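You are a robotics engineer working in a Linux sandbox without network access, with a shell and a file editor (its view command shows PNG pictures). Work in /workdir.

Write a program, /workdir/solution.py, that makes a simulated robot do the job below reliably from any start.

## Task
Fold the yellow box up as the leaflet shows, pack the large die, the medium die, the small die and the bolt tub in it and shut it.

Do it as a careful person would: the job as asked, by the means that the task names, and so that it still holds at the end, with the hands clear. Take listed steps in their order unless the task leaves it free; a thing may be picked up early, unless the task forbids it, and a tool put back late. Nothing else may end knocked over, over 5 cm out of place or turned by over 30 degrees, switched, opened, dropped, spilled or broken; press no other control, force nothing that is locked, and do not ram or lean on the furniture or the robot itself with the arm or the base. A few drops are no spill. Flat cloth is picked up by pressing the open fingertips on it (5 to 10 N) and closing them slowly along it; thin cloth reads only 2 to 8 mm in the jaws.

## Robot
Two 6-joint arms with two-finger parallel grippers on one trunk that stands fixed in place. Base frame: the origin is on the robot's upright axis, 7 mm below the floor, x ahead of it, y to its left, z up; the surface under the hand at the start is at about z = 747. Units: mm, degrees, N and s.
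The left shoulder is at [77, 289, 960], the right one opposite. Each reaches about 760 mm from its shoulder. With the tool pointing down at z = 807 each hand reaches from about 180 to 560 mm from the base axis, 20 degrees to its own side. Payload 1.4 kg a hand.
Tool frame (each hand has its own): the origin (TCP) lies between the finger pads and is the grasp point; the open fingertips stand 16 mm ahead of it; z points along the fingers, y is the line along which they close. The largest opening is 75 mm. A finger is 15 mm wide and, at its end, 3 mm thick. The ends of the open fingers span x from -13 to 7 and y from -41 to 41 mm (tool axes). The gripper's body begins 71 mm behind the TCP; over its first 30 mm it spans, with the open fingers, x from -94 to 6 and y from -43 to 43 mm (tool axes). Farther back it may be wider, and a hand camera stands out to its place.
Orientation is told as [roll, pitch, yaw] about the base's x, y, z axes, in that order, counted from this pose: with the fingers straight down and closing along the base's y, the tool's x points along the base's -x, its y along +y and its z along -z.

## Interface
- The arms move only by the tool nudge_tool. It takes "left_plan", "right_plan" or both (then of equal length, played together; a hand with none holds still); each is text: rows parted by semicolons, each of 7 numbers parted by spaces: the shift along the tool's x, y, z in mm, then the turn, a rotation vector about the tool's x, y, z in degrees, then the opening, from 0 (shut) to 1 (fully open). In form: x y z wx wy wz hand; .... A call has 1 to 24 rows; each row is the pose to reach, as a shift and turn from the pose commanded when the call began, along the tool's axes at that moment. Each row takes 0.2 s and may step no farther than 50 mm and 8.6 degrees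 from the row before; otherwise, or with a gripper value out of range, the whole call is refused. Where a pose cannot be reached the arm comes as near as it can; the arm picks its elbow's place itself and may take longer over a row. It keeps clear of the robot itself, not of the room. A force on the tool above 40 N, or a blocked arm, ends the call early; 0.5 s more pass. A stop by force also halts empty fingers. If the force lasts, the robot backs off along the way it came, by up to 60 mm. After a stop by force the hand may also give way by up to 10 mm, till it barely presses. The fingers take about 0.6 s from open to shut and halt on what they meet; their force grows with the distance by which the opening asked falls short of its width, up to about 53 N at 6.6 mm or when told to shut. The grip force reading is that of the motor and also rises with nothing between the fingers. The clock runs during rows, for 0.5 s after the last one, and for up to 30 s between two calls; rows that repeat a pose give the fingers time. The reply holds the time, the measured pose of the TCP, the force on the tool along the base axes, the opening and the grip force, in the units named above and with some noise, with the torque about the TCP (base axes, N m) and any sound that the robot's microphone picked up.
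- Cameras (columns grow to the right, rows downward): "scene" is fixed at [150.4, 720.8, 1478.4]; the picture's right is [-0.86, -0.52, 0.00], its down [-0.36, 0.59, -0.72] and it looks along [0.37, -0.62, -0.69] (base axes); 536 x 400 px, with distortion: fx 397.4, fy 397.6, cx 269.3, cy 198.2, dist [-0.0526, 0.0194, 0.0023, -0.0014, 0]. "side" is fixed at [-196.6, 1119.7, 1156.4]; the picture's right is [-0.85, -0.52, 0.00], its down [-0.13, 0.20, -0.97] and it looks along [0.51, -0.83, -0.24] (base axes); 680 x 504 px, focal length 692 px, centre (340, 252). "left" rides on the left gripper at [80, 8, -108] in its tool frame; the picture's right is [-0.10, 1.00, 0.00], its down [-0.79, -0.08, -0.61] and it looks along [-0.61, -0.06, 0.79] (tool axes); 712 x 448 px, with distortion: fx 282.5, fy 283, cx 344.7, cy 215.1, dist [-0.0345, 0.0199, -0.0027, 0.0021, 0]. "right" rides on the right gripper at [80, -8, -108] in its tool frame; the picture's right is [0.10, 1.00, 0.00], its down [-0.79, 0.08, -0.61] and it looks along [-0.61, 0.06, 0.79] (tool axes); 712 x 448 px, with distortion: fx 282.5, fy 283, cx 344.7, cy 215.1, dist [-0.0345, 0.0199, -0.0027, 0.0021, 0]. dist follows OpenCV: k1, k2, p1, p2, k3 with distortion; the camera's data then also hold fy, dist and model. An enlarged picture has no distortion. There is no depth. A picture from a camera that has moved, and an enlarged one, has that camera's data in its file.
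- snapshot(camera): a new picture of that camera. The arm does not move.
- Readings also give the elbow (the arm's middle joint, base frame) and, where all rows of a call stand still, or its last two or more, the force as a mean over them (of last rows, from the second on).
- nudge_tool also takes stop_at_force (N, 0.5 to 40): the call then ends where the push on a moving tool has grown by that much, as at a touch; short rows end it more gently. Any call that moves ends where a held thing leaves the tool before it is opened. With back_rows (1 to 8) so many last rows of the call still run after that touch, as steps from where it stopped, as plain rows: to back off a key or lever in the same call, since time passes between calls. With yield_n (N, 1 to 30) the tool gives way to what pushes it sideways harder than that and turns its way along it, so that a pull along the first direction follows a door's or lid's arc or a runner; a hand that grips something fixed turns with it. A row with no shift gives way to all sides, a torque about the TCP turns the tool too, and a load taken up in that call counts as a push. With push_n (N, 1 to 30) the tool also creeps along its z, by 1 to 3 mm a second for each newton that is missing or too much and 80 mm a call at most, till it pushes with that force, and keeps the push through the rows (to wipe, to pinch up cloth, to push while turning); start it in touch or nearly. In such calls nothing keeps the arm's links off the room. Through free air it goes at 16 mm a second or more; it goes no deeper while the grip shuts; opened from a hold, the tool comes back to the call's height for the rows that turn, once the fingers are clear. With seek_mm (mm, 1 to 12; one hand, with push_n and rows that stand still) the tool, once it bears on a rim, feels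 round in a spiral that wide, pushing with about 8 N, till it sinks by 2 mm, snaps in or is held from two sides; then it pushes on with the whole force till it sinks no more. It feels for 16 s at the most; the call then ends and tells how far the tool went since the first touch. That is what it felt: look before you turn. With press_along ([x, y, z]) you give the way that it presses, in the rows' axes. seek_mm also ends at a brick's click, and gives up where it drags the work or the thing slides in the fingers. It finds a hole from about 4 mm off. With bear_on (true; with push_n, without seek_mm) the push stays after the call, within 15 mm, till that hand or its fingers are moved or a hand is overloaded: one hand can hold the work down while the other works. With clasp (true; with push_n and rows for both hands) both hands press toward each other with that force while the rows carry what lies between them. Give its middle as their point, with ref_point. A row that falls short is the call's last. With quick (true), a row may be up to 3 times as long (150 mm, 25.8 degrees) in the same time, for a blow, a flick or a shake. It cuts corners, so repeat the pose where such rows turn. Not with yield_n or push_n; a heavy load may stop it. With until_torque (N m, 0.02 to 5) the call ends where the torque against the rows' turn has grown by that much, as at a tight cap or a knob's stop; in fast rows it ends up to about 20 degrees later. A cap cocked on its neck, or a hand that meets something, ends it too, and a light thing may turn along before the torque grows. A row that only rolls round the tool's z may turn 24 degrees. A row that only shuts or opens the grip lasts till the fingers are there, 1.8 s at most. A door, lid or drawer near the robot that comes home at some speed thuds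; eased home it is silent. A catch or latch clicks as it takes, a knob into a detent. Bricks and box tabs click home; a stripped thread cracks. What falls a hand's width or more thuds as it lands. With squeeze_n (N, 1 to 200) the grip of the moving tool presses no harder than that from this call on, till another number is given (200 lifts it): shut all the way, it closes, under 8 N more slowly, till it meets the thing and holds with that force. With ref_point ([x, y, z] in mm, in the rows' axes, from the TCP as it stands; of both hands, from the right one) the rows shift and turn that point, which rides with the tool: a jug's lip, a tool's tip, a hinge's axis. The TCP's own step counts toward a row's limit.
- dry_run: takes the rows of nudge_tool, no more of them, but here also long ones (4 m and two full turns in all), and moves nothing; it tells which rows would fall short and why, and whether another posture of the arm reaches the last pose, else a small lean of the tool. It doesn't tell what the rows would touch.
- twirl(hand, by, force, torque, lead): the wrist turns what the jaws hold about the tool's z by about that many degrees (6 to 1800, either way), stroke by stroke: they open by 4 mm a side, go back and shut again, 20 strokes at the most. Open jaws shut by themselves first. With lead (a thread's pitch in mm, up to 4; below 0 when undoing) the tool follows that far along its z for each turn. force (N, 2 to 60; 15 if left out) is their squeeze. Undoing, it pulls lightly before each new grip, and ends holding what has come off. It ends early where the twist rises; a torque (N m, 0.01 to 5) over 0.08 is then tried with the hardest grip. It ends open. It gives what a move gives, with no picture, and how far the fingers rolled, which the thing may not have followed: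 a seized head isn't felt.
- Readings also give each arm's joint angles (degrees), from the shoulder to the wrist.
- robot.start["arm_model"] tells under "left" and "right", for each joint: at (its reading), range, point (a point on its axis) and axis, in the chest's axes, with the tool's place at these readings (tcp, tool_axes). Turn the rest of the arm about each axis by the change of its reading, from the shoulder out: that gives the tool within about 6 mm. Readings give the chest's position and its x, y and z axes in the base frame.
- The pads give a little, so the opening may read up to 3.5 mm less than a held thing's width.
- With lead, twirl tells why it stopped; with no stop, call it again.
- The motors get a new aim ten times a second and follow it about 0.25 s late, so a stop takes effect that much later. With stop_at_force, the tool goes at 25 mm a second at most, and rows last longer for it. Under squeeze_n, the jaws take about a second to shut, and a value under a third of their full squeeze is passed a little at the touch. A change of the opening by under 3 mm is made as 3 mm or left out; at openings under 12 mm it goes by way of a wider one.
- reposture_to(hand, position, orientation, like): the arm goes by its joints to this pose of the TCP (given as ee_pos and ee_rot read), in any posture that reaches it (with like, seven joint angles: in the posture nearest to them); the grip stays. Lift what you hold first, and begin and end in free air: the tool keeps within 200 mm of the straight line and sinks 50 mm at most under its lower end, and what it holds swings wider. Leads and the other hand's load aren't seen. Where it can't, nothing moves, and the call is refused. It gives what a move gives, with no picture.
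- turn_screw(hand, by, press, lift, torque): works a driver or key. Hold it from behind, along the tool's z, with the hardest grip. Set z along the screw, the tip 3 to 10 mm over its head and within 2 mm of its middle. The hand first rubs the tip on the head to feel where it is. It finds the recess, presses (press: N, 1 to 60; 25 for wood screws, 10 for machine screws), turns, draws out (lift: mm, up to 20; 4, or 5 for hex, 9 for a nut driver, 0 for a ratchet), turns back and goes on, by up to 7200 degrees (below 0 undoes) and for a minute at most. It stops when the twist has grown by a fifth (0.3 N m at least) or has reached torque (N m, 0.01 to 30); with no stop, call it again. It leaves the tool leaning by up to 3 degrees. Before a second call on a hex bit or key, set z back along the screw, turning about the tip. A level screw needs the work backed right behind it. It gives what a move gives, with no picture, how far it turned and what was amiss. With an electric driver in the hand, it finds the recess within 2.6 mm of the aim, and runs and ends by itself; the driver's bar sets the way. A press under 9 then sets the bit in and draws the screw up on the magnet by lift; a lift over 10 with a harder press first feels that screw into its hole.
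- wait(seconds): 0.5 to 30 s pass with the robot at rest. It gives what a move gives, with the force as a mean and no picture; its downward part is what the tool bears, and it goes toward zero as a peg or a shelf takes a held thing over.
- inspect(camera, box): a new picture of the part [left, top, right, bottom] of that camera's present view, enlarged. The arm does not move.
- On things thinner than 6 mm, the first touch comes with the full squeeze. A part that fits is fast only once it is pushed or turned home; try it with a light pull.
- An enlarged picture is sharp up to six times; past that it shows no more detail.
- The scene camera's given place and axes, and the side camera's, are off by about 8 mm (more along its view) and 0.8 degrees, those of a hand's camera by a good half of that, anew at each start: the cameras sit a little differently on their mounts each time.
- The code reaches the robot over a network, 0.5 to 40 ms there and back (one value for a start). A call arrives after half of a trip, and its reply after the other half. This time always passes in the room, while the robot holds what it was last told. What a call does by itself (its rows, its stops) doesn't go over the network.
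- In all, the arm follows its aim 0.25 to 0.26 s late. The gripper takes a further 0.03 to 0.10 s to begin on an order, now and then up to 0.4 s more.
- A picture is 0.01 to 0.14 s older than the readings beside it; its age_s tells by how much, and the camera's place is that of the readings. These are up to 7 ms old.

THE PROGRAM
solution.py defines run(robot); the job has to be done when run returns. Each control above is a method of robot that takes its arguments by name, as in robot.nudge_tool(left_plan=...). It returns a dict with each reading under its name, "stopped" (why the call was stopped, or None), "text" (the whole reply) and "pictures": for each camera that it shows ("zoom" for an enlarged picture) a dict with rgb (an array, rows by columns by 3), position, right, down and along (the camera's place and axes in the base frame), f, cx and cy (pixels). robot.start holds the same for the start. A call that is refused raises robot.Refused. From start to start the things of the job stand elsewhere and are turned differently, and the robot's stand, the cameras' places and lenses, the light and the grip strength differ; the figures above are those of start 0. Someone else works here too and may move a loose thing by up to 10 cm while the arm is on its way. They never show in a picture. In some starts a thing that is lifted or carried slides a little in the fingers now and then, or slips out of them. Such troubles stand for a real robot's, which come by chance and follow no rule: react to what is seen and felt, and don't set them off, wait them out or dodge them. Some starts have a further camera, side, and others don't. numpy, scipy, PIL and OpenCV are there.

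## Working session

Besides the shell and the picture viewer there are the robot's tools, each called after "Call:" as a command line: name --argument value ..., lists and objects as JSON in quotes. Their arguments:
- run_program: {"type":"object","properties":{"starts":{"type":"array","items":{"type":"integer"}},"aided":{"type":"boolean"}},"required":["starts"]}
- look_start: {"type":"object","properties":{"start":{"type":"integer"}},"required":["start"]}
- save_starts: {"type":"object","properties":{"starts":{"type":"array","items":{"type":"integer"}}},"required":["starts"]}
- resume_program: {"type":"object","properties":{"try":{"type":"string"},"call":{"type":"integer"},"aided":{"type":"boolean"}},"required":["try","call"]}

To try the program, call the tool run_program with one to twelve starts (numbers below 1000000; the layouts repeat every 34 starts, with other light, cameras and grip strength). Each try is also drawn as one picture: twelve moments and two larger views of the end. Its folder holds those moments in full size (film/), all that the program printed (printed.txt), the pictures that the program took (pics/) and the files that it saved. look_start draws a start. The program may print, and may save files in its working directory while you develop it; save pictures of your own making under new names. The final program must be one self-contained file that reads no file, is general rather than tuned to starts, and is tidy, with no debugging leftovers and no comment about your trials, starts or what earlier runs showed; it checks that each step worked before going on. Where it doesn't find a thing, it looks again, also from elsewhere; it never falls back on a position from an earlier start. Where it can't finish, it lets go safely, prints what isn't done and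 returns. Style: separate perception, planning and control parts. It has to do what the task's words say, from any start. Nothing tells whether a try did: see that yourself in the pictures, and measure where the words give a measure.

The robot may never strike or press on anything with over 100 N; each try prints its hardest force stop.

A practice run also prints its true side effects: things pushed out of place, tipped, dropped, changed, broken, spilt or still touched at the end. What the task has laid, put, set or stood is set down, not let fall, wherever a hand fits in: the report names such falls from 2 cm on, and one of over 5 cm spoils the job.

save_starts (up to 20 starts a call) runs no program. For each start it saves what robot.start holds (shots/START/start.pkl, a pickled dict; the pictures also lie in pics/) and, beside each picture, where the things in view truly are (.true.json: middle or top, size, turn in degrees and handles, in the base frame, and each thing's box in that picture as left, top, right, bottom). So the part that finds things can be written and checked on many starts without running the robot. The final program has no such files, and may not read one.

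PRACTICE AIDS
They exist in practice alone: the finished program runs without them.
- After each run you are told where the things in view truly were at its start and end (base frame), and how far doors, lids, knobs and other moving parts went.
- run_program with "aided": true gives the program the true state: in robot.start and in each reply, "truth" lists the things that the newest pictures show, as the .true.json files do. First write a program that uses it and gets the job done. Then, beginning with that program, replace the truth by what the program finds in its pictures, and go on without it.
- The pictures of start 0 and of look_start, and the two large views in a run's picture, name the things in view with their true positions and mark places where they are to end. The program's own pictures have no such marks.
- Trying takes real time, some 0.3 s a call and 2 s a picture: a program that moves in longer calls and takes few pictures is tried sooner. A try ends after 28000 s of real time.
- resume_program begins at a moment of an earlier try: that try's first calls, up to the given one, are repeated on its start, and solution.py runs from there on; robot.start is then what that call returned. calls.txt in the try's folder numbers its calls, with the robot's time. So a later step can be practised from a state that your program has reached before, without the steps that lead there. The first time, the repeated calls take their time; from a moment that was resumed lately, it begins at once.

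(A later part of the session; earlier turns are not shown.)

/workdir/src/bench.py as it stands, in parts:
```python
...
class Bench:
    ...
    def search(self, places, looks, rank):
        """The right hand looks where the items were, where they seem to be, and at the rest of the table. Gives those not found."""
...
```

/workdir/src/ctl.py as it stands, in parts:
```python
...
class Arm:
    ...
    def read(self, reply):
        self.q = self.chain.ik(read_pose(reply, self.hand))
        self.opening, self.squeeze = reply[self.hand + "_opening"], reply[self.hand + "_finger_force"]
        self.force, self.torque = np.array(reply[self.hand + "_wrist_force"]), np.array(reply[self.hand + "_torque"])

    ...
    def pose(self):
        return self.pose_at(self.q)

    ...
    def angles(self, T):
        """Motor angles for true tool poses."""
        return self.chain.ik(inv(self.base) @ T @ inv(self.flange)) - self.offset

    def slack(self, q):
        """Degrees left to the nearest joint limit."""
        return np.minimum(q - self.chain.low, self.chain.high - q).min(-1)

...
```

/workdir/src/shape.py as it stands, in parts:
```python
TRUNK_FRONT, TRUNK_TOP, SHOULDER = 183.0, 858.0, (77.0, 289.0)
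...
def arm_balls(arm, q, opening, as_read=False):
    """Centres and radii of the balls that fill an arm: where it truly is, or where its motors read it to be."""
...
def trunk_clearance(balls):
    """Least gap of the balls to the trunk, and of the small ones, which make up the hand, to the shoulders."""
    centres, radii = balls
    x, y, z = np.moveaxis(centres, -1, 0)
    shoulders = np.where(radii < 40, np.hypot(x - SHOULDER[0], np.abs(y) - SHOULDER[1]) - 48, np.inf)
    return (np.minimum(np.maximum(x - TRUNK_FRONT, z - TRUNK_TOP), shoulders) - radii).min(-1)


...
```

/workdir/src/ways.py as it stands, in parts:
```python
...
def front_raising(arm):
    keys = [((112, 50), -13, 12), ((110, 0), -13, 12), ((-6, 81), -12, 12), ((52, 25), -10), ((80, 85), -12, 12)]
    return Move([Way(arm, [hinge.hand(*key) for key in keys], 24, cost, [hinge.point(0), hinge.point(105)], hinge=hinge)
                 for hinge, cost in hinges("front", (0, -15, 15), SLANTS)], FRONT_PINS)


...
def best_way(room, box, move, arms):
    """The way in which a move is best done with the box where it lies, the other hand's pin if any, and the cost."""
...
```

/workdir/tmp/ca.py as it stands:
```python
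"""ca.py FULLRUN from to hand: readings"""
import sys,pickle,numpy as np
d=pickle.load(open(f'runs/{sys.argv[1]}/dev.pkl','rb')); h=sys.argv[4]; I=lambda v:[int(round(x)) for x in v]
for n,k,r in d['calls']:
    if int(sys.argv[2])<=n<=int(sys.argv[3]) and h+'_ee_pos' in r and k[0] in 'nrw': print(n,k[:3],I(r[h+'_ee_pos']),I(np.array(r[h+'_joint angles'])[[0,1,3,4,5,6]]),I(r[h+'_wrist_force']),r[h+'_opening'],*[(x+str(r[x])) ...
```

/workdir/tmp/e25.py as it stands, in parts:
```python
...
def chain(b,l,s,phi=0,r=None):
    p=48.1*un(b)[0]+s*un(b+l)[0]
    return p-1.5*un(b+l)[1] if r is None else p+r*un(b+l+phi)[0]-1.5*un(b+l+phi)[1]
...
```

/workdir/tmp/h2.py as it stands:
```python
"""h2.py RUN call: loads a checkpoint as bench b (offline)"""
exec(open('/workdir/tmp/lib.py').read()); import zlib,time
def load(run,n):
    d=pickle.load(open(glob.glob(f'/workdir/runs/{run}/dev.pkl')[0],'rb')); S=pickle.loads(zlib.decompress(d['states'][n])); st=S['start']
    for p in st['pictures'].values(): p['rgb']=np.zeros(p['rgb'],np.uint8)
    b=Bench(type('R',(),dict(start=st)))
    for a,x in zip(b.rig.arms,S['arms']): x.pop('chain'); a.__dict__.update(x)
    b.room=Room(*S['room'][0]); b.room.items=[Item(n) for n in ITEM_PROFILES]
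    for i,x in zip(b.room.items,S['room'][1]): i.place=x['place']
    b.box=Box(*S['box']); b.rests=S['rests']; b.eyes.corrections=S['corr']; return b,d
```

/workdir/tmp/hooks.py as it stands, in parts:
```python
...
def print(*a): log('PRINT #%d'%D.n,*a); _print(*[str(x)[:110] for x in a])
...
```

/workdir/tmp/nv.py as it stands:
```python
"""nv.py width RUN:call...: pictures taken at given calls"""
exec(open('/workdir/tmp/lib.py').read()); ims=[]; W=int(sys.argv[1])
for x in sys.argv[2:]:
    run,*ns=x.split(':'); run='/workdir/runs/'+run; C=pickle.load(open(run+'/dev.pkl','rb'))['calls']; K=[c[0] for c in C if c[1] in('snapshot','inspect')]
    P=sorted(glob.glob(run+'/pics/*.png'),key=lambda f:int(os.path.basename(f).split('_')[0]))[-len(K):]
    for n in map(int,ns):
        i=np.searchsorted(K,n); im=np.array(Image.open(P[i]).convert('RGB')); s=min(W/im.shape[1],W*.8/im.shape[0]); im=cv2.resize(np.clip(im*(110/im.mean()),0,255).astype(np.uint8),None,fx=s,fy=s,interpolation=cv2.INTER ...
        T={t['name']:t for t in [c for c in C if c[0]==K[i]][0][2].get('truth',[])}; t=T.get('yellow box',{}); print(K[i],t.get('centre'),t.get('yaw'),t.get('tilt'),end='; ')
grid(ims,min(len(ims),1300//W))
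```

```bash
cd /workdir && tail -56 runs/162_start691/dev.txt | head -22 | grep -v find# | cut -c1-170; sed -n '/^HAND_CORNERS/,$p' src/ways.py; python tmp/ca.py 162_start695 688 699 right; python tmp/ca.py 162_start691 767 783 right;  python tmp/nv.py 430 162_start695:665:666:675:683:690:709 162_start691:764:769:786
```

```text
  see#696 (373,-18,30)  agree 0.85/332 moved 4/0
  see#705 (374,-18,30) nw=95 fw=91 agree 0.88/718
  examined#705 front=90 top=90 inner=90 flap=61 ns=90 nfe=90 nbe=91 nw=95 fs=90 ffe=90 fbe=89 fw=91
#705 t=1450/1709 lid l (40, 1, 0) pin [-45. -35.] tilt 0
  see#711 (374,-18,30)  agree 0.89/231
   lifted#716 tip [ 38.3 155.  179.1] dev [-1.7  3.9 -5. ] op 2.3 top=92 inner=87 lid=10 flap=36 fw=91
  see#720 (374,-17,30) back=19 lid=-1 flap=53 agree 0.90/353
#728 t=1499 carry r to (445,20,40)
  see#740 (447,24,41)  agree 0.83/210 moved 4/1
#746 t=1552/1928 back l (0, 1, 12) pin [-45. -10.] tilt 20
  see#750 (447,24,41)  agree 0.95/147
   pushed#753 tip [ -3.2  49.7 147.5] dev [-3.2  4.9 -5. ] op 0.0 top=92 inner=87 lid=14 flap=58 fw=91
  see#757 (447,25,41) back=35 lid=4 agree 0.84/244
  see#767 (500,-34,41) back=32 lid=10 agree 0.47/364 moved 79/1 TRUE flap=64 SEEN flap=53
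  examined#767 front=90 top=90 inner=90 back=32 lid=10 flap=53 ns=90 nfe=90 nbe=94 nw=96 fs=90 ffe=90 fbe=86 fw=90
#767 t=1611 pack -
HAND_CORNERS = np.array([[80, 0, -120, 17], [-80, -40, -65, 18], [-80, 40, -65, 18], [-10, -50, -50, 12], [-10, 50, -50, 12],
                         [0, -38, 12, 4], [0, 38, 12, 4], [-43, 0, -175, 28]], float)


def carrying(arms, box):
    """Ways to take the box elsewhere by a standing wall."""
    ways = []
    walls = ["front"] if box.folds["front"] > 80 else []
    for name in walls + [side for side in ("near_side", "far_side") if box.folds[side] > STEEP]:
        wall = box.folds[name]
        for (hinge, cost), arm in product(hinges(name, (0, -35, 35), (0, -15, 15, -30, 30)), arms):
            keys = [hinge.hand(height * ray(wall) - [3.4 * (name == "front"), 0], max(wall - 90, -22)) for height in (24, 70)]
            ways.append(Way(arm, keys, 35, cost / 2))
            ways[-1].cost += scraping(box, ways[-1], [*carried_by(name), "near_front_ear", "far_front_ear"] if name == "front" else [name])
    return Move(ways)


def placed(poses, points):
    """These points as each of the poses carries them."""
    return np.asarray(points) @ np.swapaxes(poses[..., :3, :3], -1, -2) + poses[..., None, :3, 3]


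def rough_cost(room, arm, poses):
    """Cost of tool poses, with only the hand's corners checked for room."""
    corners = placed(poses, HAND_CORNERS[:, :3]), HAND_CORNERS[:, 3]
    return strain(arm, arm.angles(poses)) + shortfall(trunk_clearance(corners), 24, 10) + shortfall(room.clearance(corners), 16, 7)


def are_near(box_poses, T):
    return np.linalg.norm(box_poses[:, :3, 3] - T[:3, 3], axis=1) + 1.5 * np.abs(yaw_of(box_poses) - yaw_of(T)) < 32


class Estimates:
    """Quick estimates of what the ways to do a move cost with the box at each of many poses."""

    def __init__(self, room, box_poses):
        self.room, self.box_poses, self.known = room, box_poses, {}
        self.setbacks = 3 * sum(are_near(box_poses, T) for T in room.setbacks)

    def of_pose(self, arm, key):
        label = (arm.hand, key.round(2).tobytes())
        if label not in self.known:
            self.known[label] = rough_cost(self.room, arm, self.box_poses @ key)
        return self.known[label]

    def of_way(self, way):
        overhang = np.minimum(shortfall(self.room.support(placed(self.box_poses, way.presses)), 28, 7), [60, 4][:len(way.presses)])
        return way.cost + np.max([self.of_pose(way.arm, key) for key in way.keys], 0) + overhang.sum(1) + self.setbacks

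    def of_move(self, move):
        return np.array([self.of_way(way) for way in move.ways])

    def of_task(self, plans):
        return np.min([sum(self.of_move(move).min(0) + 0.3 for move in plan) for plan in plans], 0)


def best_pin(room, box, move, way, arm):
    """The way in which an arm best pins the box while the other works that way."""
    poses = move.pins.keys
    q = arm.angles(box.pose @ poses)
    cost = move.pins.cost + shortfall(room.support(apply(box.pose, tip_of(poses))), 25, 8)
    hovers = box.pose @ poses @ pose(p=(0, 0, -60))
    cost += np.maximum(rough_cost(room, arm, box.pose @ poses), rough_cost(room, arm, hovers))
    work = way.arm.angles(box.pose @ way.keys)
    kept = np.argsort(cost)[:1200]
    kept = kept[cost[kept] < cost.min() + 12]
    (centres, radii), (work_centres, work_radii) = arm_balls(arm, q[kept], 0), arm_balls(way.arm, work, way.opening)
    gaps = clearance((centres[:, ::3], radii[::3]), (work_centres[:, ::3], work_radii[::3]))
    cost[kept] += shortfall(room.clearance((centres, radii)), 16, 7)
    for shape in move.shapes:
        cost[kept] += shortfall(box.folded(shape).clearance((centres[:, :68:2], radii[:68:2])), 19, 6)
    kept = kept[np.argsort(cost[kept] + shortfall(gaps, 85, 25))[:40]]
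    cost = cost[kept] + shortfall(arm_clearance(arm, q[kept], 0, way.arm, work, way.opening), 62, 20)
    pressing = np.array([angles + arm.give(angles, np.eye(6)[2] * -PIN_FORCE) for angles in q[kept]])
    cost += shortfall(trunk_clearance(arm_balls(arm, pressing, 0, as_read=True)), 24, 8)
    return Way(arm, [poses[kept[cost.argmin()]]], 0, cost.min())


def best_way(room, box, move, arms):
    """The way in which a move is best done with the box where it lies, the other hand's pin if any, and the cost."""
    rough = Estimates(room, box.pose[None]).of_move(move)[:, 0]
    best = (None, None, np.inf)
    for k in np.argsort(rough)[:5]:
        way, pin = move.ways[k], None
        cost = rough[k] + crowding(room, way.arm, way.arm.angles(box.pose @ way.keys), way.opening).max()
        if move.pins and cost < min(best[2] - 1, 100):
            pin = best_pin(room, box, move, way, arms[way.arm is arms[0]])
            cost += pin.cost
        if cost < best[2] and (pin or not move.pins):
            best = (way, pin, cost)
    return best


def best_start(room, box, plans, arms):
    """Of the plans for a task, the way and the pin for the first move of the cheapest, and that plan's cost."""
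    estimates, best = Estimates(room, box.pose[None]), (None, None, np.inf)
    for rough, k in sorted((estimates.of_task([plan])[0], k) for k, plan in enumerate(plans)):
        if rough < min(best[2] - 1, 100):
            found = [best_way(room, box, move, arms) for move in plans[k]]
            best = min(best, (*found[0][:2], sum(cost + 0.3 for _, _, cost in found)), key=lambda option: option[2])
    return best


def berths(room, box):
    """Poses to which the box can be slid past the things on the table, and where the table bears it."""
    start = np.array([*box.pose[:3, 3], yaw_of(box.pose)])
    ends = np.array(list(product(range(310, 540, 15), range(-60, 330, 20), [start[2]], range(-40, 61, 10))))
    body = apply(inv(box.pose), box.points())[::7]
    bearing = np.array([(0, 0, 0), (0, -60, 0), (30, 170, 0), (70, body[:, 1].min(), 0), (60, body[:, 1].max(), 0)])
    gap_now, support_now = room.distance(apply(box.pose, body)).min(), room.support(apply(box.pose, bearing))
    for share in (1, 0.75, 0.5, 0.25):
        poses = np.array([level_pose(*place) for place in start + share * (ends - start)]).reshape(-1, 4, 4)
        free = room.distance(placed(poses, body)).min(1) >= min(16, gap_now - 3 + 12 * share)
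        ends = ends[free & (room.support(placed(poses, bearing)) >= np.minimum([50, 26, 16, 0, 0], support_now - 6)).all(1)]
    return np.array([level_pose(*place) for place in [start, *ends]])


def best_berth(room, box, arms, open_tasks, later_tasks, limit):
    """Where to take the box so that an open task, and as many others as can be, are in reach: pose and way, or None."""
    carry = carrying(arms, box)
    if not carry.ways:
        return None
    poses = berths(room, box)
    estimates = Estimates(room, poses)
    carries = estimates.of_move(carry)
    carries = carries + carries[:, :1]
    now = np.array([estimates.of_task(plans) for plans in open_tasks])
    total = carries.min(0) / 2 + 2 * np.minimum(now, limit + 3).sum(0) + np.linalg.norm(poses[:, :3, 3] - box.pose[:3, 3], axis=1) / 200
    total += sum(np.minimum(estimates.of_task(plans), limit + 3) for plans in later_tasks) / 2
    total += shortfall(room.support(poses[:, :3, 3]), 72, 16)
    total[(now.min(0) > 0.7 * limit) | (carries.min(0) > 2 * limit)] = np.inf
    for _ in range(40):
        k = total.argmin()
        if np.isinf(total[k]):
            return None
        if any(best_start(room, box.moved(poses[k]), open_tasks[j], arms)[2] < 0.8 * limit for j in np.argsort(now[:, k])[:2]):
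            return carry.ways[carries[:, k].argmin()], poses[k]
        total[are_near(poses, poses[k])] = np.inf
    return None


def item_in_the_way(room, box, arms, open_tasks, limit):
    """The item nearest to the box of the fewest that have to go for an open task to come in reach, or None."""
    items = sorted((item for item in room.items if item.shifts < 2),
                   key=lambda item: (item.shifts, np.linalg.norm(box.points() - item.place, axis=1).min()))
    cleared = copy(room)
    for gone in [[item] for item in items] + [items[:count] for count in range(2, len(items) + 1)]:
        cleared.items = [item for item in room.items if item not in gone]
        if (any(best_start(cleared, box, plans, arms)[2] < limit for plans in open_tasks)
                or best_berth(cleared, box, arms, open_tasks, [], limit)):
            return gone[0]
    return None


GRIP_TILTS = np.r_[-62, -58, -54, -50:51:10, 54, 58, 62]
GRIP_ROOM, OVER_WALL = 26.0, 56.0
APPROACH, OUT_OF_REACH = pose(p=(0, 0, -52)), 450.0
CORNERS = np.array([(x, y, CARD) for y in (28, -22) for x in (37, -37)])


def grips_round(place):
    """Tool poses, by tilt and heading, that hold an item at a place. The flatter ones hold it higher up and by the very tips."""
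    attitudes = np.array([[rot("z", heading) @ rot("y", tilt) @ TOOL_DOWN for heading in range(0, 360, 10)] for tilt in GRIP_TILTS])
    stretch = np.maximum(np.abs(GRIP_TILTS) - 50, 0)
    return np.array([poses_of(R, place + [0, 0, 19 + more / 2], (-2, 0, 6 + more / 3)) for R, more in zip(attitudes, stretch)])


def grips_at(room, box, arm, item, place, play):
    """The grips for an item at a place, with the jaws so much wider than it, and their costs. They should leave reach to spare."""
    poses = grips_round(place)
    q = arm.angles(poses)
    centres, radii = balls = arm_balls(arm, q, 2 * item.radius + play)
    cost = strain(arm, q) + strain(arm, arm.angles(poses @ APPROACH)) + (GRIP_TILTS[:, None] / 20) ** 2
    cost += 12 * sum(arm.slack(arm.angles(poses @ pose(p=(0, 0, spare)))) < 3 for spare in (5, 10, 15))
    cost += shortfall(trunk_clearance(balls), 24, 10) + shortfall((centres[..., 2] - radii)[..., radii > 7].min(-1) - room.level, 18, 7)
    return poses, cost + shortfall(np.minimum(room.clearance(balls, item), box.clearance(balls)), 12, 5)


def doubts(box, arm, item, grips):
    """Cost of grips that come with the card between the hand's camera and the item, or are like those that have failed."""
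    cameras = (grips @ APPROACH @ arm.mount)[..., :3, 3]
    screened = (card_met(np.array(list(box.panels.values())), item.place + [0, 0, 10], cameras.reshape(-1, 3)) < 0).any(1)
    failed = sum((grips * way.keys[0])[..., :3, :3].sum((-1, -2)) > 1 + 2 * cosd(18) for way in item.failures if way.arm is arm)
    return 25 * screened.reshape(cameras.shape[:-1]) + 3.0 ** failed - 1


def best_transfer(room, box, arms, item, places):
    """The best way to take an item to one of the places; its keys are the tool poses at the item and at the place.

    The right hand is preferred, as the left one has to reach over the lid."""
    options = []
    for arm in arms:
        grips, grip_costs = grips_at(room, box, arm, item, item.place, GRIP_ROOM)
        grip_costs += doubts(box, arm, item, grips)
        for rank, place in enumerate(places):
            releases, costs = grips_at(room, box, arm, item, place, 10)
            costs += strain(arm, arm.angles(above(releases, OVER_WALL)))
            total = grip_costs.min(1) + costs.min(1) + rank + 3 * (arm.hand == "left")
            tilt = total.argmin()
            keys = grips[tilt, grip_costs[tilt].argmin()], releases[tilt, costs[tilt].argmin()]
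            options.append(Way(arm, keys, min(2 * item.radius + GRIP_ROOM, JAWS), total[tilt], place=place))
    if not options:
        raise GiveUp(f"there is no free place for the {item.name}")
    return min(options, key=lambda way: way.cost)


def free_corners(room, box, item):
    """The places in the box that have room for an item: its corners or, failing those, the roomiest other place."""
    corners = apply(box.pose, CORNERS)
    others = apply(box.pose, square(48, 4) * [1, 0.6, 1] + [0, 2, CARD])
    corners = corners[room.distance(corners, item) > item.radius + 2]
    return corners if len(corners) else others[[room.distance(others, item).argmax()]]


def free_places(room, box, arm, item):
    """Places on the table, the handiest for an arm first, with room round them."""
    places = room.places(40)[::7]
    from_box = cKDTree(box.points()[:, :2]).query(places[:, :2])[0]
    places = places[(room.distance(places + [0, 0, 10], item) > 55) & (from_box > 75)]
    return places[np.argsort(np.linalg.norm(places - arm.chain.points[0] - [380, 0, 0], axis=1))[:24:3]]


def stowing(arm, corner):
    """Ways to stand an item in a corner of the open box."""
    box = Box(np.eye(4), {**dict.fromkeys(NAMES[1:], 90), "back": 42, "lid": 8, "flap": 55})
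    ways = []
    for tilt, grips in zip(GRIP_TILTS, grips_round(corner)):
        for T in grips[::3] if tilt in (-20, 0, 20) else ():
            ways.append(Way(arm, [T, above(T, OVER_WALL)], 52, (tilt / 20) ** 2))
            ways[-1].cost += scraping(box, ways[-1], [], 12)
    return Move([way for way in ways if way.cost < 5])
689 nud [496, -7, 816] [34, 57, 56, 48, 88, -6] [-8, -6, 0] 64.8 
691 nud [508, 7, 776] [34, 65, 51, 45, 88, -6] [-8, -6, 1] 64.8 
692 nud [514, 12, 767] [34, 68, 48, 45, 89, -5] [-8, -6, 1] 64.8 
693 nud [513, 13, 767] [35, 68, 48, 45, 88, -5] [-1, -1, 2] 46.4 
694 nud [507, 8, 801] [34, 66, 43, 53, 89, -5] [1, 1, -3] 46.4 
695 nud [490, -86, 815] [28, 47, 75, 42, 100, 26] [1, 0, -1] 46.4 
696 nud [488, -84, 815] [28, 47, 75, 42, 100, 26] [1, 0, -2] 46.4 
697 nud [486, -84, 815] [28, 47, 75, 43, 100, 26] [-2, -2, -3] 46.4 
698 nud [486, -84, 816] [28, 47, 75, 43, 100, 26] [-1, -1, -5] 46.4 
699 nud [486, -84, 816] [28, 47, 75, 43, 100, 26] [-1, -1, -4] 46.4 
768 nud [594, -75, 814] [22, 60, 55, 35, 81, -17] [-3, 0, 2] 65.9 
770 nud [611, -60, 778] [22, 71, 42, 37, 81, -16] [-8, -4, 1] 66.0 
771 nud [611, -60, 778] [22, 71, 42, 37, 81, -16] [-2, -3, 1] 66.0 
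772 nud [611, -60, 775] [22, 71, 43, 37, 82, -16] [-1, -1, 2] 66.0 
773 nud [613, -63, 775] [22, 71, 43, 36, 82, -16] [-5, -1, 2] 66.0 
774 nud [612, -61, 775] [22, 71, 42, 37, 82, -16] [-9, -4, 0] 65.9 
775 nud [616, -57, 771] [22, 74, 38, 38, 82, -16] [-4, -3, 1] 65.9 
776 nud [616, -57, 771] [22, 74, 38, 38, 82, -16] [-5, -2, 2] 46.7 
777 nud [621, -56, 811] [22, 72, 32, 45, 82, -16] [7, 4, -2] 46.5 
778 nud [510, 17, 822] [32, 54, 63, 37, 73, -35] [7, 4, -2] 46.5 
779 nud [509, 14, 822] [32, 54, 64, 37, 73, -35] [6, 4, -3] 46.5 
780 nud [509, 16, 828] [32, 53, 64, 38, 73, -35] [2, 1, -4] 46.5 
781 nud [507, 17, 770] [33, 59, 67, 29, 72, -34] [2, -1, 7] 46.5 
782 nud [507, 16, 821] [32, 54, 63, 38, 72, -34] [1, 0, -3] 58.5 
783 nud [507, 16, 821] [32, 54, 63, 38, 72, -34] [4, 2, -1] 74.5 
666 [444.0, 155.0, 744.0] 20.0 0; 666 [444.0, 155.0, 744.0] 20.0 0; 675 [463.0, 87.0, 744.0] 35.0 0; 683 [463.0, 87.0, 744.0] 35.0 0; 690 [463.0, 87.0, 744.0] 35.0 0; 709 [483.0, -24.0, 784.0] -5.0 30; 766 [503.0, -33.0, 744.0] 41.0 0; 769 [503.0, -33.0, 744.0] 41.0 0; 786 [403.0, -21.0, 744.0] 69.0 0; 
```

View /workdir/tmp/m.png

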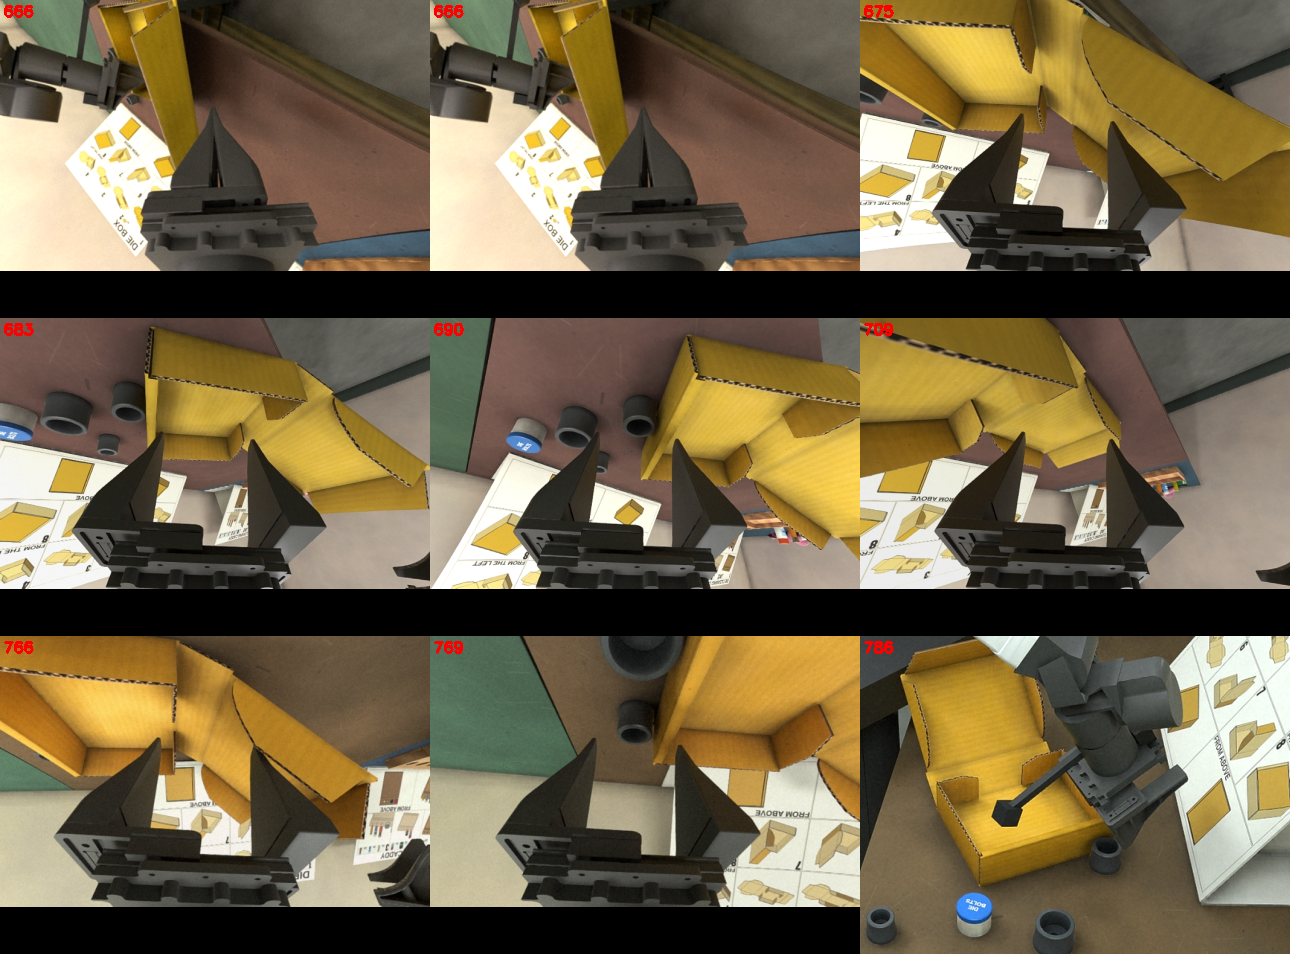

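```bash
cd /workdir && python tmp/ca.py 162_start695 663 672 left; python tmp/ca.py 162_start691 755 762 left; cat runs/15[4-9]*/dev.txt runs/16*/dev.txt 2>/dev/null | python -c "
import sys,re,numpy as np
G=[];B=[]
for l in sys.stdin:
    m=re.search(r'see#.*agree ([\d.]+)/(\d+)',l)
    if m:
        p=re.search(r'POSE OFF ([\d.]+)',l); (B if p and float(p.group(1))>10 else G).append(float(m.group(1)))
print(len(G),np.histogram(G,np.arange(0,1.01,.05))[0]); print(len(B),np.histogram(B,np.arange(0,1.01,.05))[0])
"; grep -E "^#|PRINT" runs/162_start692/dev.txt | sed -n '/ front r/,$p' | cut -c1-100; python tmp/ca.py 162_start692 416 421 right; python tmp/ca.py 162_start692 571 575 right; grep -n "def trunk_clearance" -B8 -A16 src/shape.py; grep -n "ITEM_PROFILES =" -A8 src/items.py
```

```text
663 nud [427, 208, 901] [-4, 24, 103, 40, 52, 21] [-4, 2, 0] 0.0 
665 nud [359, 392, 872] [-35, 32, 99, 62, 51, -19] [-3, -4, 0] 0.0 
668 nud [359, 392, 872] [-35, 32, 99, 62, 51, -19] [-2, -4, 0] 0.0 
669 nud [359, 392, 872] [-35, 32, 99, 62, 51, -19] [-3, -5, 0] 0.0 
670 nud [392, 281, 886] [-3, 7, 119, 40, 62, -77] [4, 1, 1] 75.0 
672 nud [228, 396, 944] [-25, -6, 119, 69, 89, -26] [1, 0, 2] 75.0 
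755 nud [288, 216, 872] [-10, -2, 144, 25, 50, 27] [4, 1, -1] 0.0 
758 nud [287, 216, 872] [-10, -2, 144, 25, 50, 27] [4, 0, -1] 0.0 
759 nud [287, 216, 872] [-10, -2, 144, 25, 50, 27] [3, 0, -1] 0.0 
760 nud [364, 124, 900] [29, 2, 124, 26, 76, -48] [-3, -1, 6] 70.2 
761 nud [361, 125, 885] [29, 4, 125, 25, 76, -48] [0, 2, 2] 75.0 
3081 [   0    0    0    0    0    1    2    3    6    9   15   34   36   82
   88  184  347  311  948 1015]
30 [ 8 11  5  0  2  0  0  0  1  3  0  0  0  0  0  0  0  0  0  0]
#407 t=817/985 front r (0, 1, 0) pin [ 0. 42.] tilt 20
PRINT #420 Trying again: the right hand falls 39 mm short of its path
#461 t=945 carry l to (340,260,-40)
#472 t=966/1130 front r (15, -1, -20) pin [ 0. 42.] tilt 20
#492 t=1008/1174 front r (15, -1, -20) pin [ 0. 42.] tilt 20
#512 t=1042/1212 front r (15, -1, -10) pin [ 0. 42.] tilt 20
PRINT #521 Trying again: right hand out of reach, approached as far as the arm can row 3 (row 3: the
#562 t=1141/1311 front r (15, -1, -10) pin [ 0. 42.] tilt 20
PRINT #574 Trying again: right hand out of reach, approached as far as the arm can row 4 (row 4: the
#607 t=1243 carry l to (355,240,-20)
#618 t=1264/1437 front r (15, 1, -10) pin [ 0. 42.] tilt 20
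PRINT #631 Trying again: the right hand falls 32 mm short of its path
#672 t=1395/1593 front r (15, 1, -10) pin [ 0. 42.] tilt 20
PRINT #684 Trying again: the right hand falls 6 mm short of its path
#726 t=1529 carry l to (355,260,-40)
#751 t=1586/1854 front r (-15, -1, -20) pin [ 0. 42.] tilt 20
PRINT #761 Trying again: right hand out of reach, approached as far as the arm can row 4 (row 4: the
#804 t=1708 carry l to (310,220,-30)
#831 t=1771/2069 front r (15, -1, -20) pin [ 0. 42.] tilt 20
#863 t=1840 carry l to (355,260,-40)
#874 t=1860/2173 front r (0, -1, -20) pin [ 0. 42.] tilt 20
#896 t=1905/2228 front r (0, -1, -10) pin [ 0. 42.] tilt 20
PRINT #909 Trying again: right hand out of reach, approached as far as the arm can row 3 (row 3: the
#952 t=2031/2351 front r (-15, -1, -20) pin [ 0. 42.] tilt 20
PRINT #965 Trying again: right hand out of reach, approached as far as the arm can row 4 (row 4: the
PRINT #994 Not done: folding the box, packing the box, shutting the box (the front does not fold)
416 nud [305, 95, 801] [63, 40, 94, 34, 88, -98] [-4, -6, 0] 23.8 
417 nud [306, 96, 770] [63, 44, 96, 28, 88, -98] [-1, 0, 2] 23.8 
418 nud [307, 96, 770] [63, 44, 96, 28, 88, -98] [-3, -4, 1] 23.8 
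419 nud [309, 94, 770] [62, 44, 96, 28, 88, -98] [-3, -5, 1] 23.8 
420 nud [310, 110, 765] [63, 47, 91, 29, 87, -97] [-7, -18, 13] 24.8 
421 nud [311, 114, 767] [63, 47, 91, 29, 87, -97] [-2, -2, 4] 40.6 
571 nud [226, 130, 802] [61, 38, 100, 28, 82, 100] [-2, -5, 1] 22.9 
572 nud [226, 131, 771] [61, 42, 101, 22, 82, 100] [0, 0, 2] 22.9 
573 nud [228, 130, 771] [60, 42, 101, 22, 82, 100] [-2, -2, 1] 22.9 
574 nud [228, 129, 765] [60, 43, 100, 23, 81, 100] [-3, -5, 7] 22.9 right hand out of reach, approached as far as the arm canrow 4 (row 4: the arm would meet the robot's body; short by 15.0 mm and 3 
575 nud [230, 132, 768] [60, 43, 100, 22, 81, 99] [-3, -4, 3] 38.7 
19-    shoulder, elbow, wrist, swivel = (turned(F[i][..., :3, :3], chain.points[i]) + F[i][..., :3, 3] for i in (1, 2, 3, 4))
20-    links = [swivel, (swivel + wrist) / 2, wrist] + [wrist + (elbow - wrist) * s for s in np.linspace(0.15, 1, 7)]
21-    links += [elbow + (shoulder - elbow) * s for s in np.linspace(0.2, 1, 5)]
22-    hand, T = hand_balls(opening, arm.hand), F[-1] @ chain.tool
23-    centres = hand[:, :3] @ np.swapaxes(T[..., :3, :3], -1, -2) + T[..., None, :3, 3]
24-    return np.concatenate([centres, np.stack(links, -2)], -2), np.r_[hand[:, 3], 47, 44, 55, [45] * 12]
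25-
26-
27:def trunk_clearance(balls):
28-    """Least gap of the balls to the trunk, and of the small ones, which make up the hand, to the shoulders."""
29-    centres, radii = balls
30-    x, y, z = np.moveaxis(centres, -1, 0)
31-    shoulders = np.where(radii < 40, np.hypot(x - SHOULDER[0], np.abs(y) - SHOULDER[1]) - 48, np.inf)
32-    return (np.minimum(np.maximum(x - TRUNK_FRONT, z - TRUNK_TOP), shoulders) - radii).min(-1)
33-
34-
35-def clearance(balls, others):
36-    """Least gap between each posture's balls and all the other balls."""
37-    (a, ra), (b, rb) = balls, others
38-    b, rb = b.reshape(-1, 3).astype(np.float32), np.broadcast_to(rb, b.shape[:-1]).ravel().astype(np.float32)
39-    a = a.astype(np.float32)
40-    squared = (a * a).sum(-1)[..., None] - 2 * a @ b.T + (b * b).sum(-1)
41-    return ((np.sqrt(np.abs(squared)) - rb).min(-1) - ra).min(-1)
42-
43-
1:ITEM_PROFILES = {"large die": ((23, 0), (23, 11), (20.7, 33)), "medium die": ((19.5, 0), (19.5, 10), (17.2, 30)),
2-                 "small die": ((17, 0), (17, 10), (14.7, 28)), "bolt tub": ((19, 0), (20, 24), (20, 31))}
3-BORES = {"large die": 16.4, "medium die": 12.9, "small die": 10.3}
4-ITEM_SEEN = 0.5
5-
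6-
7-class Item:
8-    """A round thing to pack: rings of (radius, height) give its shape, and its place is the middle of its foot."""
9-
```

```bash
cd /workdir && sed -n '/^class Rig/,$p' src/ctl.py; sed -n '/^def raise_front/,/^def crease_top/p' src/folding.py; grep -n "def front_raising" -A16 src/ways.py
```

```text
class Rig:
    """Both arms, moved together along paths of true tool poses."""

    def __init__(self, robot):
        self.robot = robot
        self.left, self.right = self.arms = Arm(robot.start, "left"), Arm(robot.start, "right")
        self.heard = ""

    def take(self, reply):
        for arm in self.arms:
            arm.read(reply)
        self.heard += str(reply.get("heard") or "")
        return reply

    @property
    def clicked(self):
        """Whether both tabs have been heard to go home."""
        return self.heard.count("click") > 1

    def anchor(self, arm, q=None):
        """Commands an absolute pose, so that the command is known exactly."""
        q = arm.q if q is None else q
        T = arm.chain.fk(q)
        angles = Rotation.from_matrix(T[:3, :3] @ TOOL_DOWN).as_euler("xyz", degrees=True)
        self.take(self.robot.reposture_to(hand=arm.hand, position=[float(v) for v in T[:3, 3]],
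                                          orientation=[float(v) for v in angles]))
        arm.q_cmd, arm.q_aim, arm.lead, arm.anchored = q.copy(), arm.q.copy(), np.zeros(6), True

    def send(self, rows, **options):
        """Plays rows of (motor command, opening) for each arm, in as few calls as can be."""
        held = {arm: (arm.q_cmd, arm.grip) for arm in self.arms}
        while any(rows.values()):
            origins = {arm: arm.chain.fk(arm.q_cmd) for arm in rows}
            plans, played = {arm: [] for arm in rows}, []
            previous = {arm: arm.q_cmd for arm in rows}
            for k in range(len(next(iter(rows.values())))):
                gaps = [gap(arm.chain.fk(previous[arm]), arm.chain.fk(steps[k][0])) for arm, steps in rows.items()]
                parts = int(max(max(d / 45, a / 8) for d, a in gaps)) + 1
                if len(played) + parts > 24:
                    break
                played += [k] * parts
                for arm, steps in rows.items():
                    for i in range(1, parts + 1):
                        D = inv(origins[arm]) @ arm.chain.fk(previous[arm] + (steps[k][0] - previous[arm]) * i / parts)
                        numbers = [*D[:3, 3], *np.degrees(rotvec(D[:3, :3])), steps[k][1]]
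                        plans[arm].append(" ".join("%.3f" % v for v in numbers))
                    previous[arm] = steps[k][0]
            reply = self.take(self.robot.nudge_tool(**{arm.hand + "_plan": ";".join(p) for arm, p in plans.items()}, **options))
            stopped = reply["stopped"] or ""
            short = " ".join(f"{key} {value}" for key, value in reply.items() if "out of reach" in key)
            row = re.search(r"row (\d+)", stopped or short)
            last = played[min(int(row.group(1)), len(played)) - 1] if row else played[-1]
            for arm, steps in rows.items():
                arm.q_cmd, arm.grip = ([(arm.q_cmd, arm.grip)] + steps)[last + (not short)]
            rows = {arm: steps[last + (not stopped):] for arm, steps in rows.items()}
            if stopped or short:
                self.heed(stopped, short)
                count = max(map(len, rows.values()))
                rows = {arm: rows.get(arm, [held[arm]] * count) for arm in self.arms}

    def heed(self, stopped, short):
        """Keeps the commands in step with a call that was stopped or fell short; only the jaws' slip alarm is passed over."""
        halted = short or "left the tool" not in stopped
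        for arm in self.arms:
            arm.anchored = False
            if stopped:
                arm.q_cmd = arm.q.copy()
            if halted:
                arm.q_aim, arm.load = arm.q.copy(), np.zeros(6)
        if halted:
            raise Hindered(stopped or short)

    def go(self, paths, speed=100.0, **options):
        """Moves each arm through its waypoints; the arms reach waypoints of the same number together."""
        paths = {arm: [s if isinstance(s, Step) else Step(s) for s in (path if isinstance(path, list) else [path])]
                 for arm, path in paths.items()}
        targets = {arm: [] for arm in paths}
        last = {arm: (arm.aim, arm.q_aim, arm.grip, arm.load) for arm in paths}
        for k in range(max(map(len, paths.values()))):
            goals = {arm: path[min(k, len(path) - 1)] for arm, path in paths.items()}
            gaps = [(*gap(last[arm][0], goal.T), np.linalg.norm((goal.load - last[arm][3])[:3])) for arm, goal in goals.items()]
            pace = min(goal.speed or speed for goal in goals.values())
            swing = max(np.abs(arm.solve(goal.T)[0] - last[arm][1])[:4].max() for arm, goal in goals.items())
            count = int(np.ceil(max(max(d / min(0.2 * pace, 32), max(a, swing) / min(0.06 * pace, 6.5), f / 4, 0.1) for d, a, f in gaps)))
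            for arm, goal in goals.items():
                T, q, grip, load = last[arm]
                new_grip = grip if goal.width is None else float(np.clip(goal.width / JAWS, 0, 1))
                for s in np.arange(1, count + 1) / count:
                    q, miss = arm.solve(blend(T, goal.T, s))
                    if miss > 6:
                        raise Hindered(f"the {arm.hand} hand falls {miss:.0f} mm short of its path")
                    targets[arm].append((q, grip + s * (new_grip - grip), load + s * (goal.load - load)))
                last[arm] = (goal.T, q, new_grip, goal.load)
        self.play(targets, **options)

    def play(self, targets, **options):
        """Plays rows of (motor angles, opening, load), with the sluggish wrist joints led a little."""
        rows = {}
        for arm, steps in targets.items():
            steps = steps + steps[-1:]
            angles = np.array([arm.q_aim] + [step[0] for step in steps + steps[-1:]])
            ahead = (angles[2:] - angles[:-2]) / 2 * WRIST_DELAY
            rows[arm] = [(arm.command(q, load, lead), grip) for (q, grip, load), lead in zip(steps, ahead)]
        self.send(rows, **options)

    def settle(self, *arms, tolerance=1.2, rounds=4):
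        """Corrects what friction has left between the arms' aims and their readings."""
        for corrected in range(rounds):
            rows = {}
            for arm in arms:
                distance, angle = gap(arm.pose @ pose(p=TIP), arm.aim @ pose(p=TIP))
                if corrected and distance > max(9, 21 - 6 * corrected):
                    raise Hindered(f"something is in the {arm.hand} hand's way")
                if distance > tolerance or angle > 0.8 * tolerance:
                    error = arm.q_aim - arm.q
                    lead = np.where(np.abs(error) > [0.08, 0.1, 0.12, 0.2, 0.2, 0.4], np.sign(error), 0)
                    pull = (arm.q_cmd - arm.q) * lead
                    step = 0.75 * error * np.abs(lead) + lead * np.maximum(0.72 * arm.lag - pull, 0)
                    arm.lead = np.where(lead == 0, arm.lead, lead)
                    rows[arm] = [(np.clip(arm.q_cmd + step, arm.chain.low + 0.3, arm.chain.high - 0.3), arm.grip)] * 2
            if not rows:
                return
            self.send(rows)

    def set_grip(self, grips, **options):
        self.send({arm: [(arm.q_cmd, grip)] for arm, grip in grips.items()}, **options)
def raise_front(bench, way, delays):
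    """A finger pad takes the front wall up against the ears.

    A rim that lies flat is held by pushing hard at it. That push has to fade before the creases yield, or the inner wall's
    would break first; it is kept up a little longer at each try."""
    rig, arm, hinge = bench.rig, way.arm, way.hinge.on(bench.box)
    rim = on_inner_wall(*(bench.box.folds[name] for name in ("front", "top", "inner")), INNER)
    flat = rim[1] < 10
    reach, start = np.linalg.norm(rim), 0 if flat else np.degrees(np.arctan2(rim[1], rim[0]))
    bite = CARD / 2 if flat else np.interp(rim[1], (10, 14, 22, 38), (10, 14, 15, 24))
    clear, longer = 10 + bite / 3, next(delays, 16) if flat else 0

    def at_rim(angle, off=(0, 0), push=0.0, lift=0.0):
        risen = np.interp(angle, [np.clip(start, 45, 70), 86], [0, 1])
        place = (reach - 20 * risen) * ray(angle) + off - (1 - risen) * bite * ray(76)
        return hinge.step(place, -10 if flat else -15, 24, 1, lift * ray(angle + 90) - push * ray(angle))

    bench.travel(arm, at_rim(start, (clear, 40)).T, 24)
    rig.go({arm: at_rim(start, (clear, 8 if flat else bite + 4))}, 70)
    rig.settle(arm, tolerance=2.5, rounds=2)
    pressing = [((7, 0), 0, -6), ((0, 0), 18, -6), ((0, 0), 18, -14)] if flat else [((0, 0), 5, -1)]
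    rig.go({arm: [at_rim(start, *step) for step in [((clear, 0),), *pressing]]}, 25)
    pushes = (18, 11, 7, 1) if flat else (6, 4, 1, 1)
    rig.go({arm: [at_rim(angle, push=np.interp(angle, (12 + longer, 32 + longer, 60, 86), pushes), lift=min((angle - start) / 14, 3.3))
                  for angle in np.linspace(start, 94, 10)]}, 30)
    rig.go({arm: [at_rim(84, lift=2), hinge.step((60, 90), -12, 24, 1), hinge.step((75, 115), -12, 24, 1)]}, 70)
    bench.box = bench.box.folded({"front": 44})
    bench.observe([arm], {"front": (-3, 65), "top": (-5, 80)})
    way.cost += 1


def crease_top(bench, way):
130:def front_raising(arm):
131-    keys = [((112, 50), -13, 12), ((110, 0), -13, 12), ((-6, 81), -12, 12), ((52, 25), -10), ((80, 85), -12, 12)]
132-    return Move([Way(arm, [hinge.hand(*key) for key in keys], 24, cost, [hinge.point(0), hinge.point(105)], hinge=hinge)
133-                 for hinge, cost in hinges("front", (0, -15, 15), SLANTS)], FRONT_PINS)
134-
135-
136-def top_creasing(arm):
137-    keys = [((27, 92), -10, -33), ((27, 24), -10, -33), ((34, 10), 3, -6)]
138-    return Move([Way(arm, [hinge.hand(*key) for key in keys], 66, cost, hinge=hinge)
139-                 for hinge, cost in hinges("front", (0, -15, 15), SLANTS)], FRONT_PINS, [{"front": 60}])
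140-
141-
142-def front_rolling(arm):
143-    keys = [((72, 42), -25, -19), ((86, 78), -25, -19), ((-30, 55), -15, -19), ((-9, 14), -16), ((-8, 14), 2), ((-3, 80), 0)]
144-    return Move([Way(arm, [hinge.hand(*key) for key in keys], 50, 2 * cost, hinge=hinge)
145-                 for hinge, cost in hinges("front", (0, -20, 20), SLANTS)], FRONT_PINS, [{"front": 90, "top": 70}])
146-
```

```bash
cd /workdir; sed -n 1,18p src/shape.py; sed -n '/^class Arm/,/^class Rig/p' src/ctl.py | sed -n '/def angles/,$p' | head -75; cat > tmp/w.py <<'EOF'
exec(open('/workdir/tmp/h2.py').read())
for n in (407,472,562):
    b,d=load('162_start692',n); arms=b.rig.arms; R=b.rig.right
    m=front_raising(R); w,p,c=best_way(b.room,b.box,m,arms)
    q=R.angles(b.box.pose@w.keys)
    print(n,'cost %.1f pin %.1f way %.1f'%(c,p.cost,w.cost),'slack',R.slack(q),'trunk',trunk_clearance(arm_balls(R,q,24)),trunk_clearance(arm_balls(R,q,24,as_read=True)))
print(R.chain.low,R.chain.high)
for run in sorted(glob.glob('/workdir/runs/1[4-6]*')):
    if not os.path.exists(run+'/dev.pkl') or 'robot\'s body' not in open(run+'/dev.txt').read(): continue
    d=pickle.load(open(run+'/dev.pkl','rb')); b,_=load(run.split('/')[-1],min(d['states']))
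    for n,k,r in d['calls']:
        for key,v in r.items():
            if 'out of reach' in key and 'body' in str(v):
                a=b.rig.right if key.startswith('right') else b.rig.left; a.read(r); B=arm_balls(a,a.q,a.opening,as_read=True); g=B[0][:,0]-TRUNK_FRONT-B[1]
                print(run[14:],n,a.hand,a.q,'%.0f'%trunk_clearance(B),np.maximum(g,B[0][:,2]-TRUNK_TOP-B[1]).argmin()-len(g),str(v)[-32:])
EOF
python tmp/w.py
```

```text
TRUNK_FRONT, TRUNK_TOP, SHOULDER = 183.0, 858.0, (77.0, 289.0)
FINGER_SECTIONS = ((14.5, -6, 3), (3, -15, 4.5), (-9, -26, 6.5), (-23, -43, 12), (-37, -64, 18), (-52, -90, 24))


def hand_balls(opening, hand):
    """The gripper as balls (x, y, z, radius) in the tool frame."""
    fingers = [(x, s * (opening + thick) / 2, z, thick / 2) for s in (-1, 1) for z, back, thick in FINGER_SECTIONS
               for x in np.linspace(6 - thick / 2, back + thick / 2, 2 + int(-back / 20))]
    body = [(x, y, -72, 13) for x in (-83, -58, -32, -6) for y in (-28, 0, 28)]
    motor = [(-43, 0, z, 28) for z in (-100, -125, -150, -175)]
    camera = [(x, 0, -125, 8) for x in (0, 25, 50)] + [(80, 8 if hand == "left" else -8, -120, 17)]
    return np.array(fingers + body + motor + camera, float)


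def arm_balls(arm, q, opening, as_read=False):
    """Centres and radii of the balls that fill an arm: where it truly is, or where its motors read it to be."""
    chain = arm.chain
    F = chain.frames(q if as_read else q + arm.offset)
    def angles(self, T):
        """Motor angles for true tool poses."""
        return self.chain.ik(inv(self.base) @ T @ inv(self.flange)) - self.offset

    def slack(self, q):
        """Degrees left to the nearest joint limit."""
        return np.minimum(q - self.chain.low, self.chain.high - q).min(-1)

    def solve(self, T, margin=2.5):
        """Motor angles within the limits for a true tool pose, and by how much they miss it."""
        q = np.clip(self.angles(T), self.chain.low + margin, self.chain.high - margin)
        distance, angle = gap(self.pose_at(q), T)
        return q, distance + 3 * angle

    def give(self, q, load):
        """How far (degrees) the soft joints give way under a load at the fingertips."""
        T, J = self.chain.fk_jacobian(q)
        torque = load[3:] + np.cross(T[:3, :3] @ TIP / 1000, load[:3])
        return np.degrees((J[:3].T @ load[:3] / 1000 + J[3:].T @ torque) * self.softness / STIFFNESS)

    def gauge(self):
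        """Corrects the softness of the joints by the force that is read while the hand presses on the table."""
        if self.force[2] > 12:
            self.softness = np.clip(self.softness * ((2 - self.load[2]) / self.force[2]) ** 0.4, 0.7, 1.15)

    def command(self, q, load, ahead):
        """The motor command that, friction and load allowed for, takes the arm on to q."""
        self.lead = np.clip(self.lead + (q - self.q_aim) / 0.15, -1, 1)
        self.q_aim, self.load = q, load
        q = q + ahead + self.bias + self.lag * self.lead + self.give(q, load)
        return np.clip(q, self.chain.low + 0.3, self.chain.high - 0.3)


class Rig:Traceback (most recent call last):
  File "/workdir/tmp/w.py", line 3, in <module>
    b,d=load('162_start692',n); arms=b.rig.arms; R=b.rig.right
        ~~~~^^^^^^^^^^^^^^^^^^
  File "<string>", line 4, in load
KeyError: 407
```

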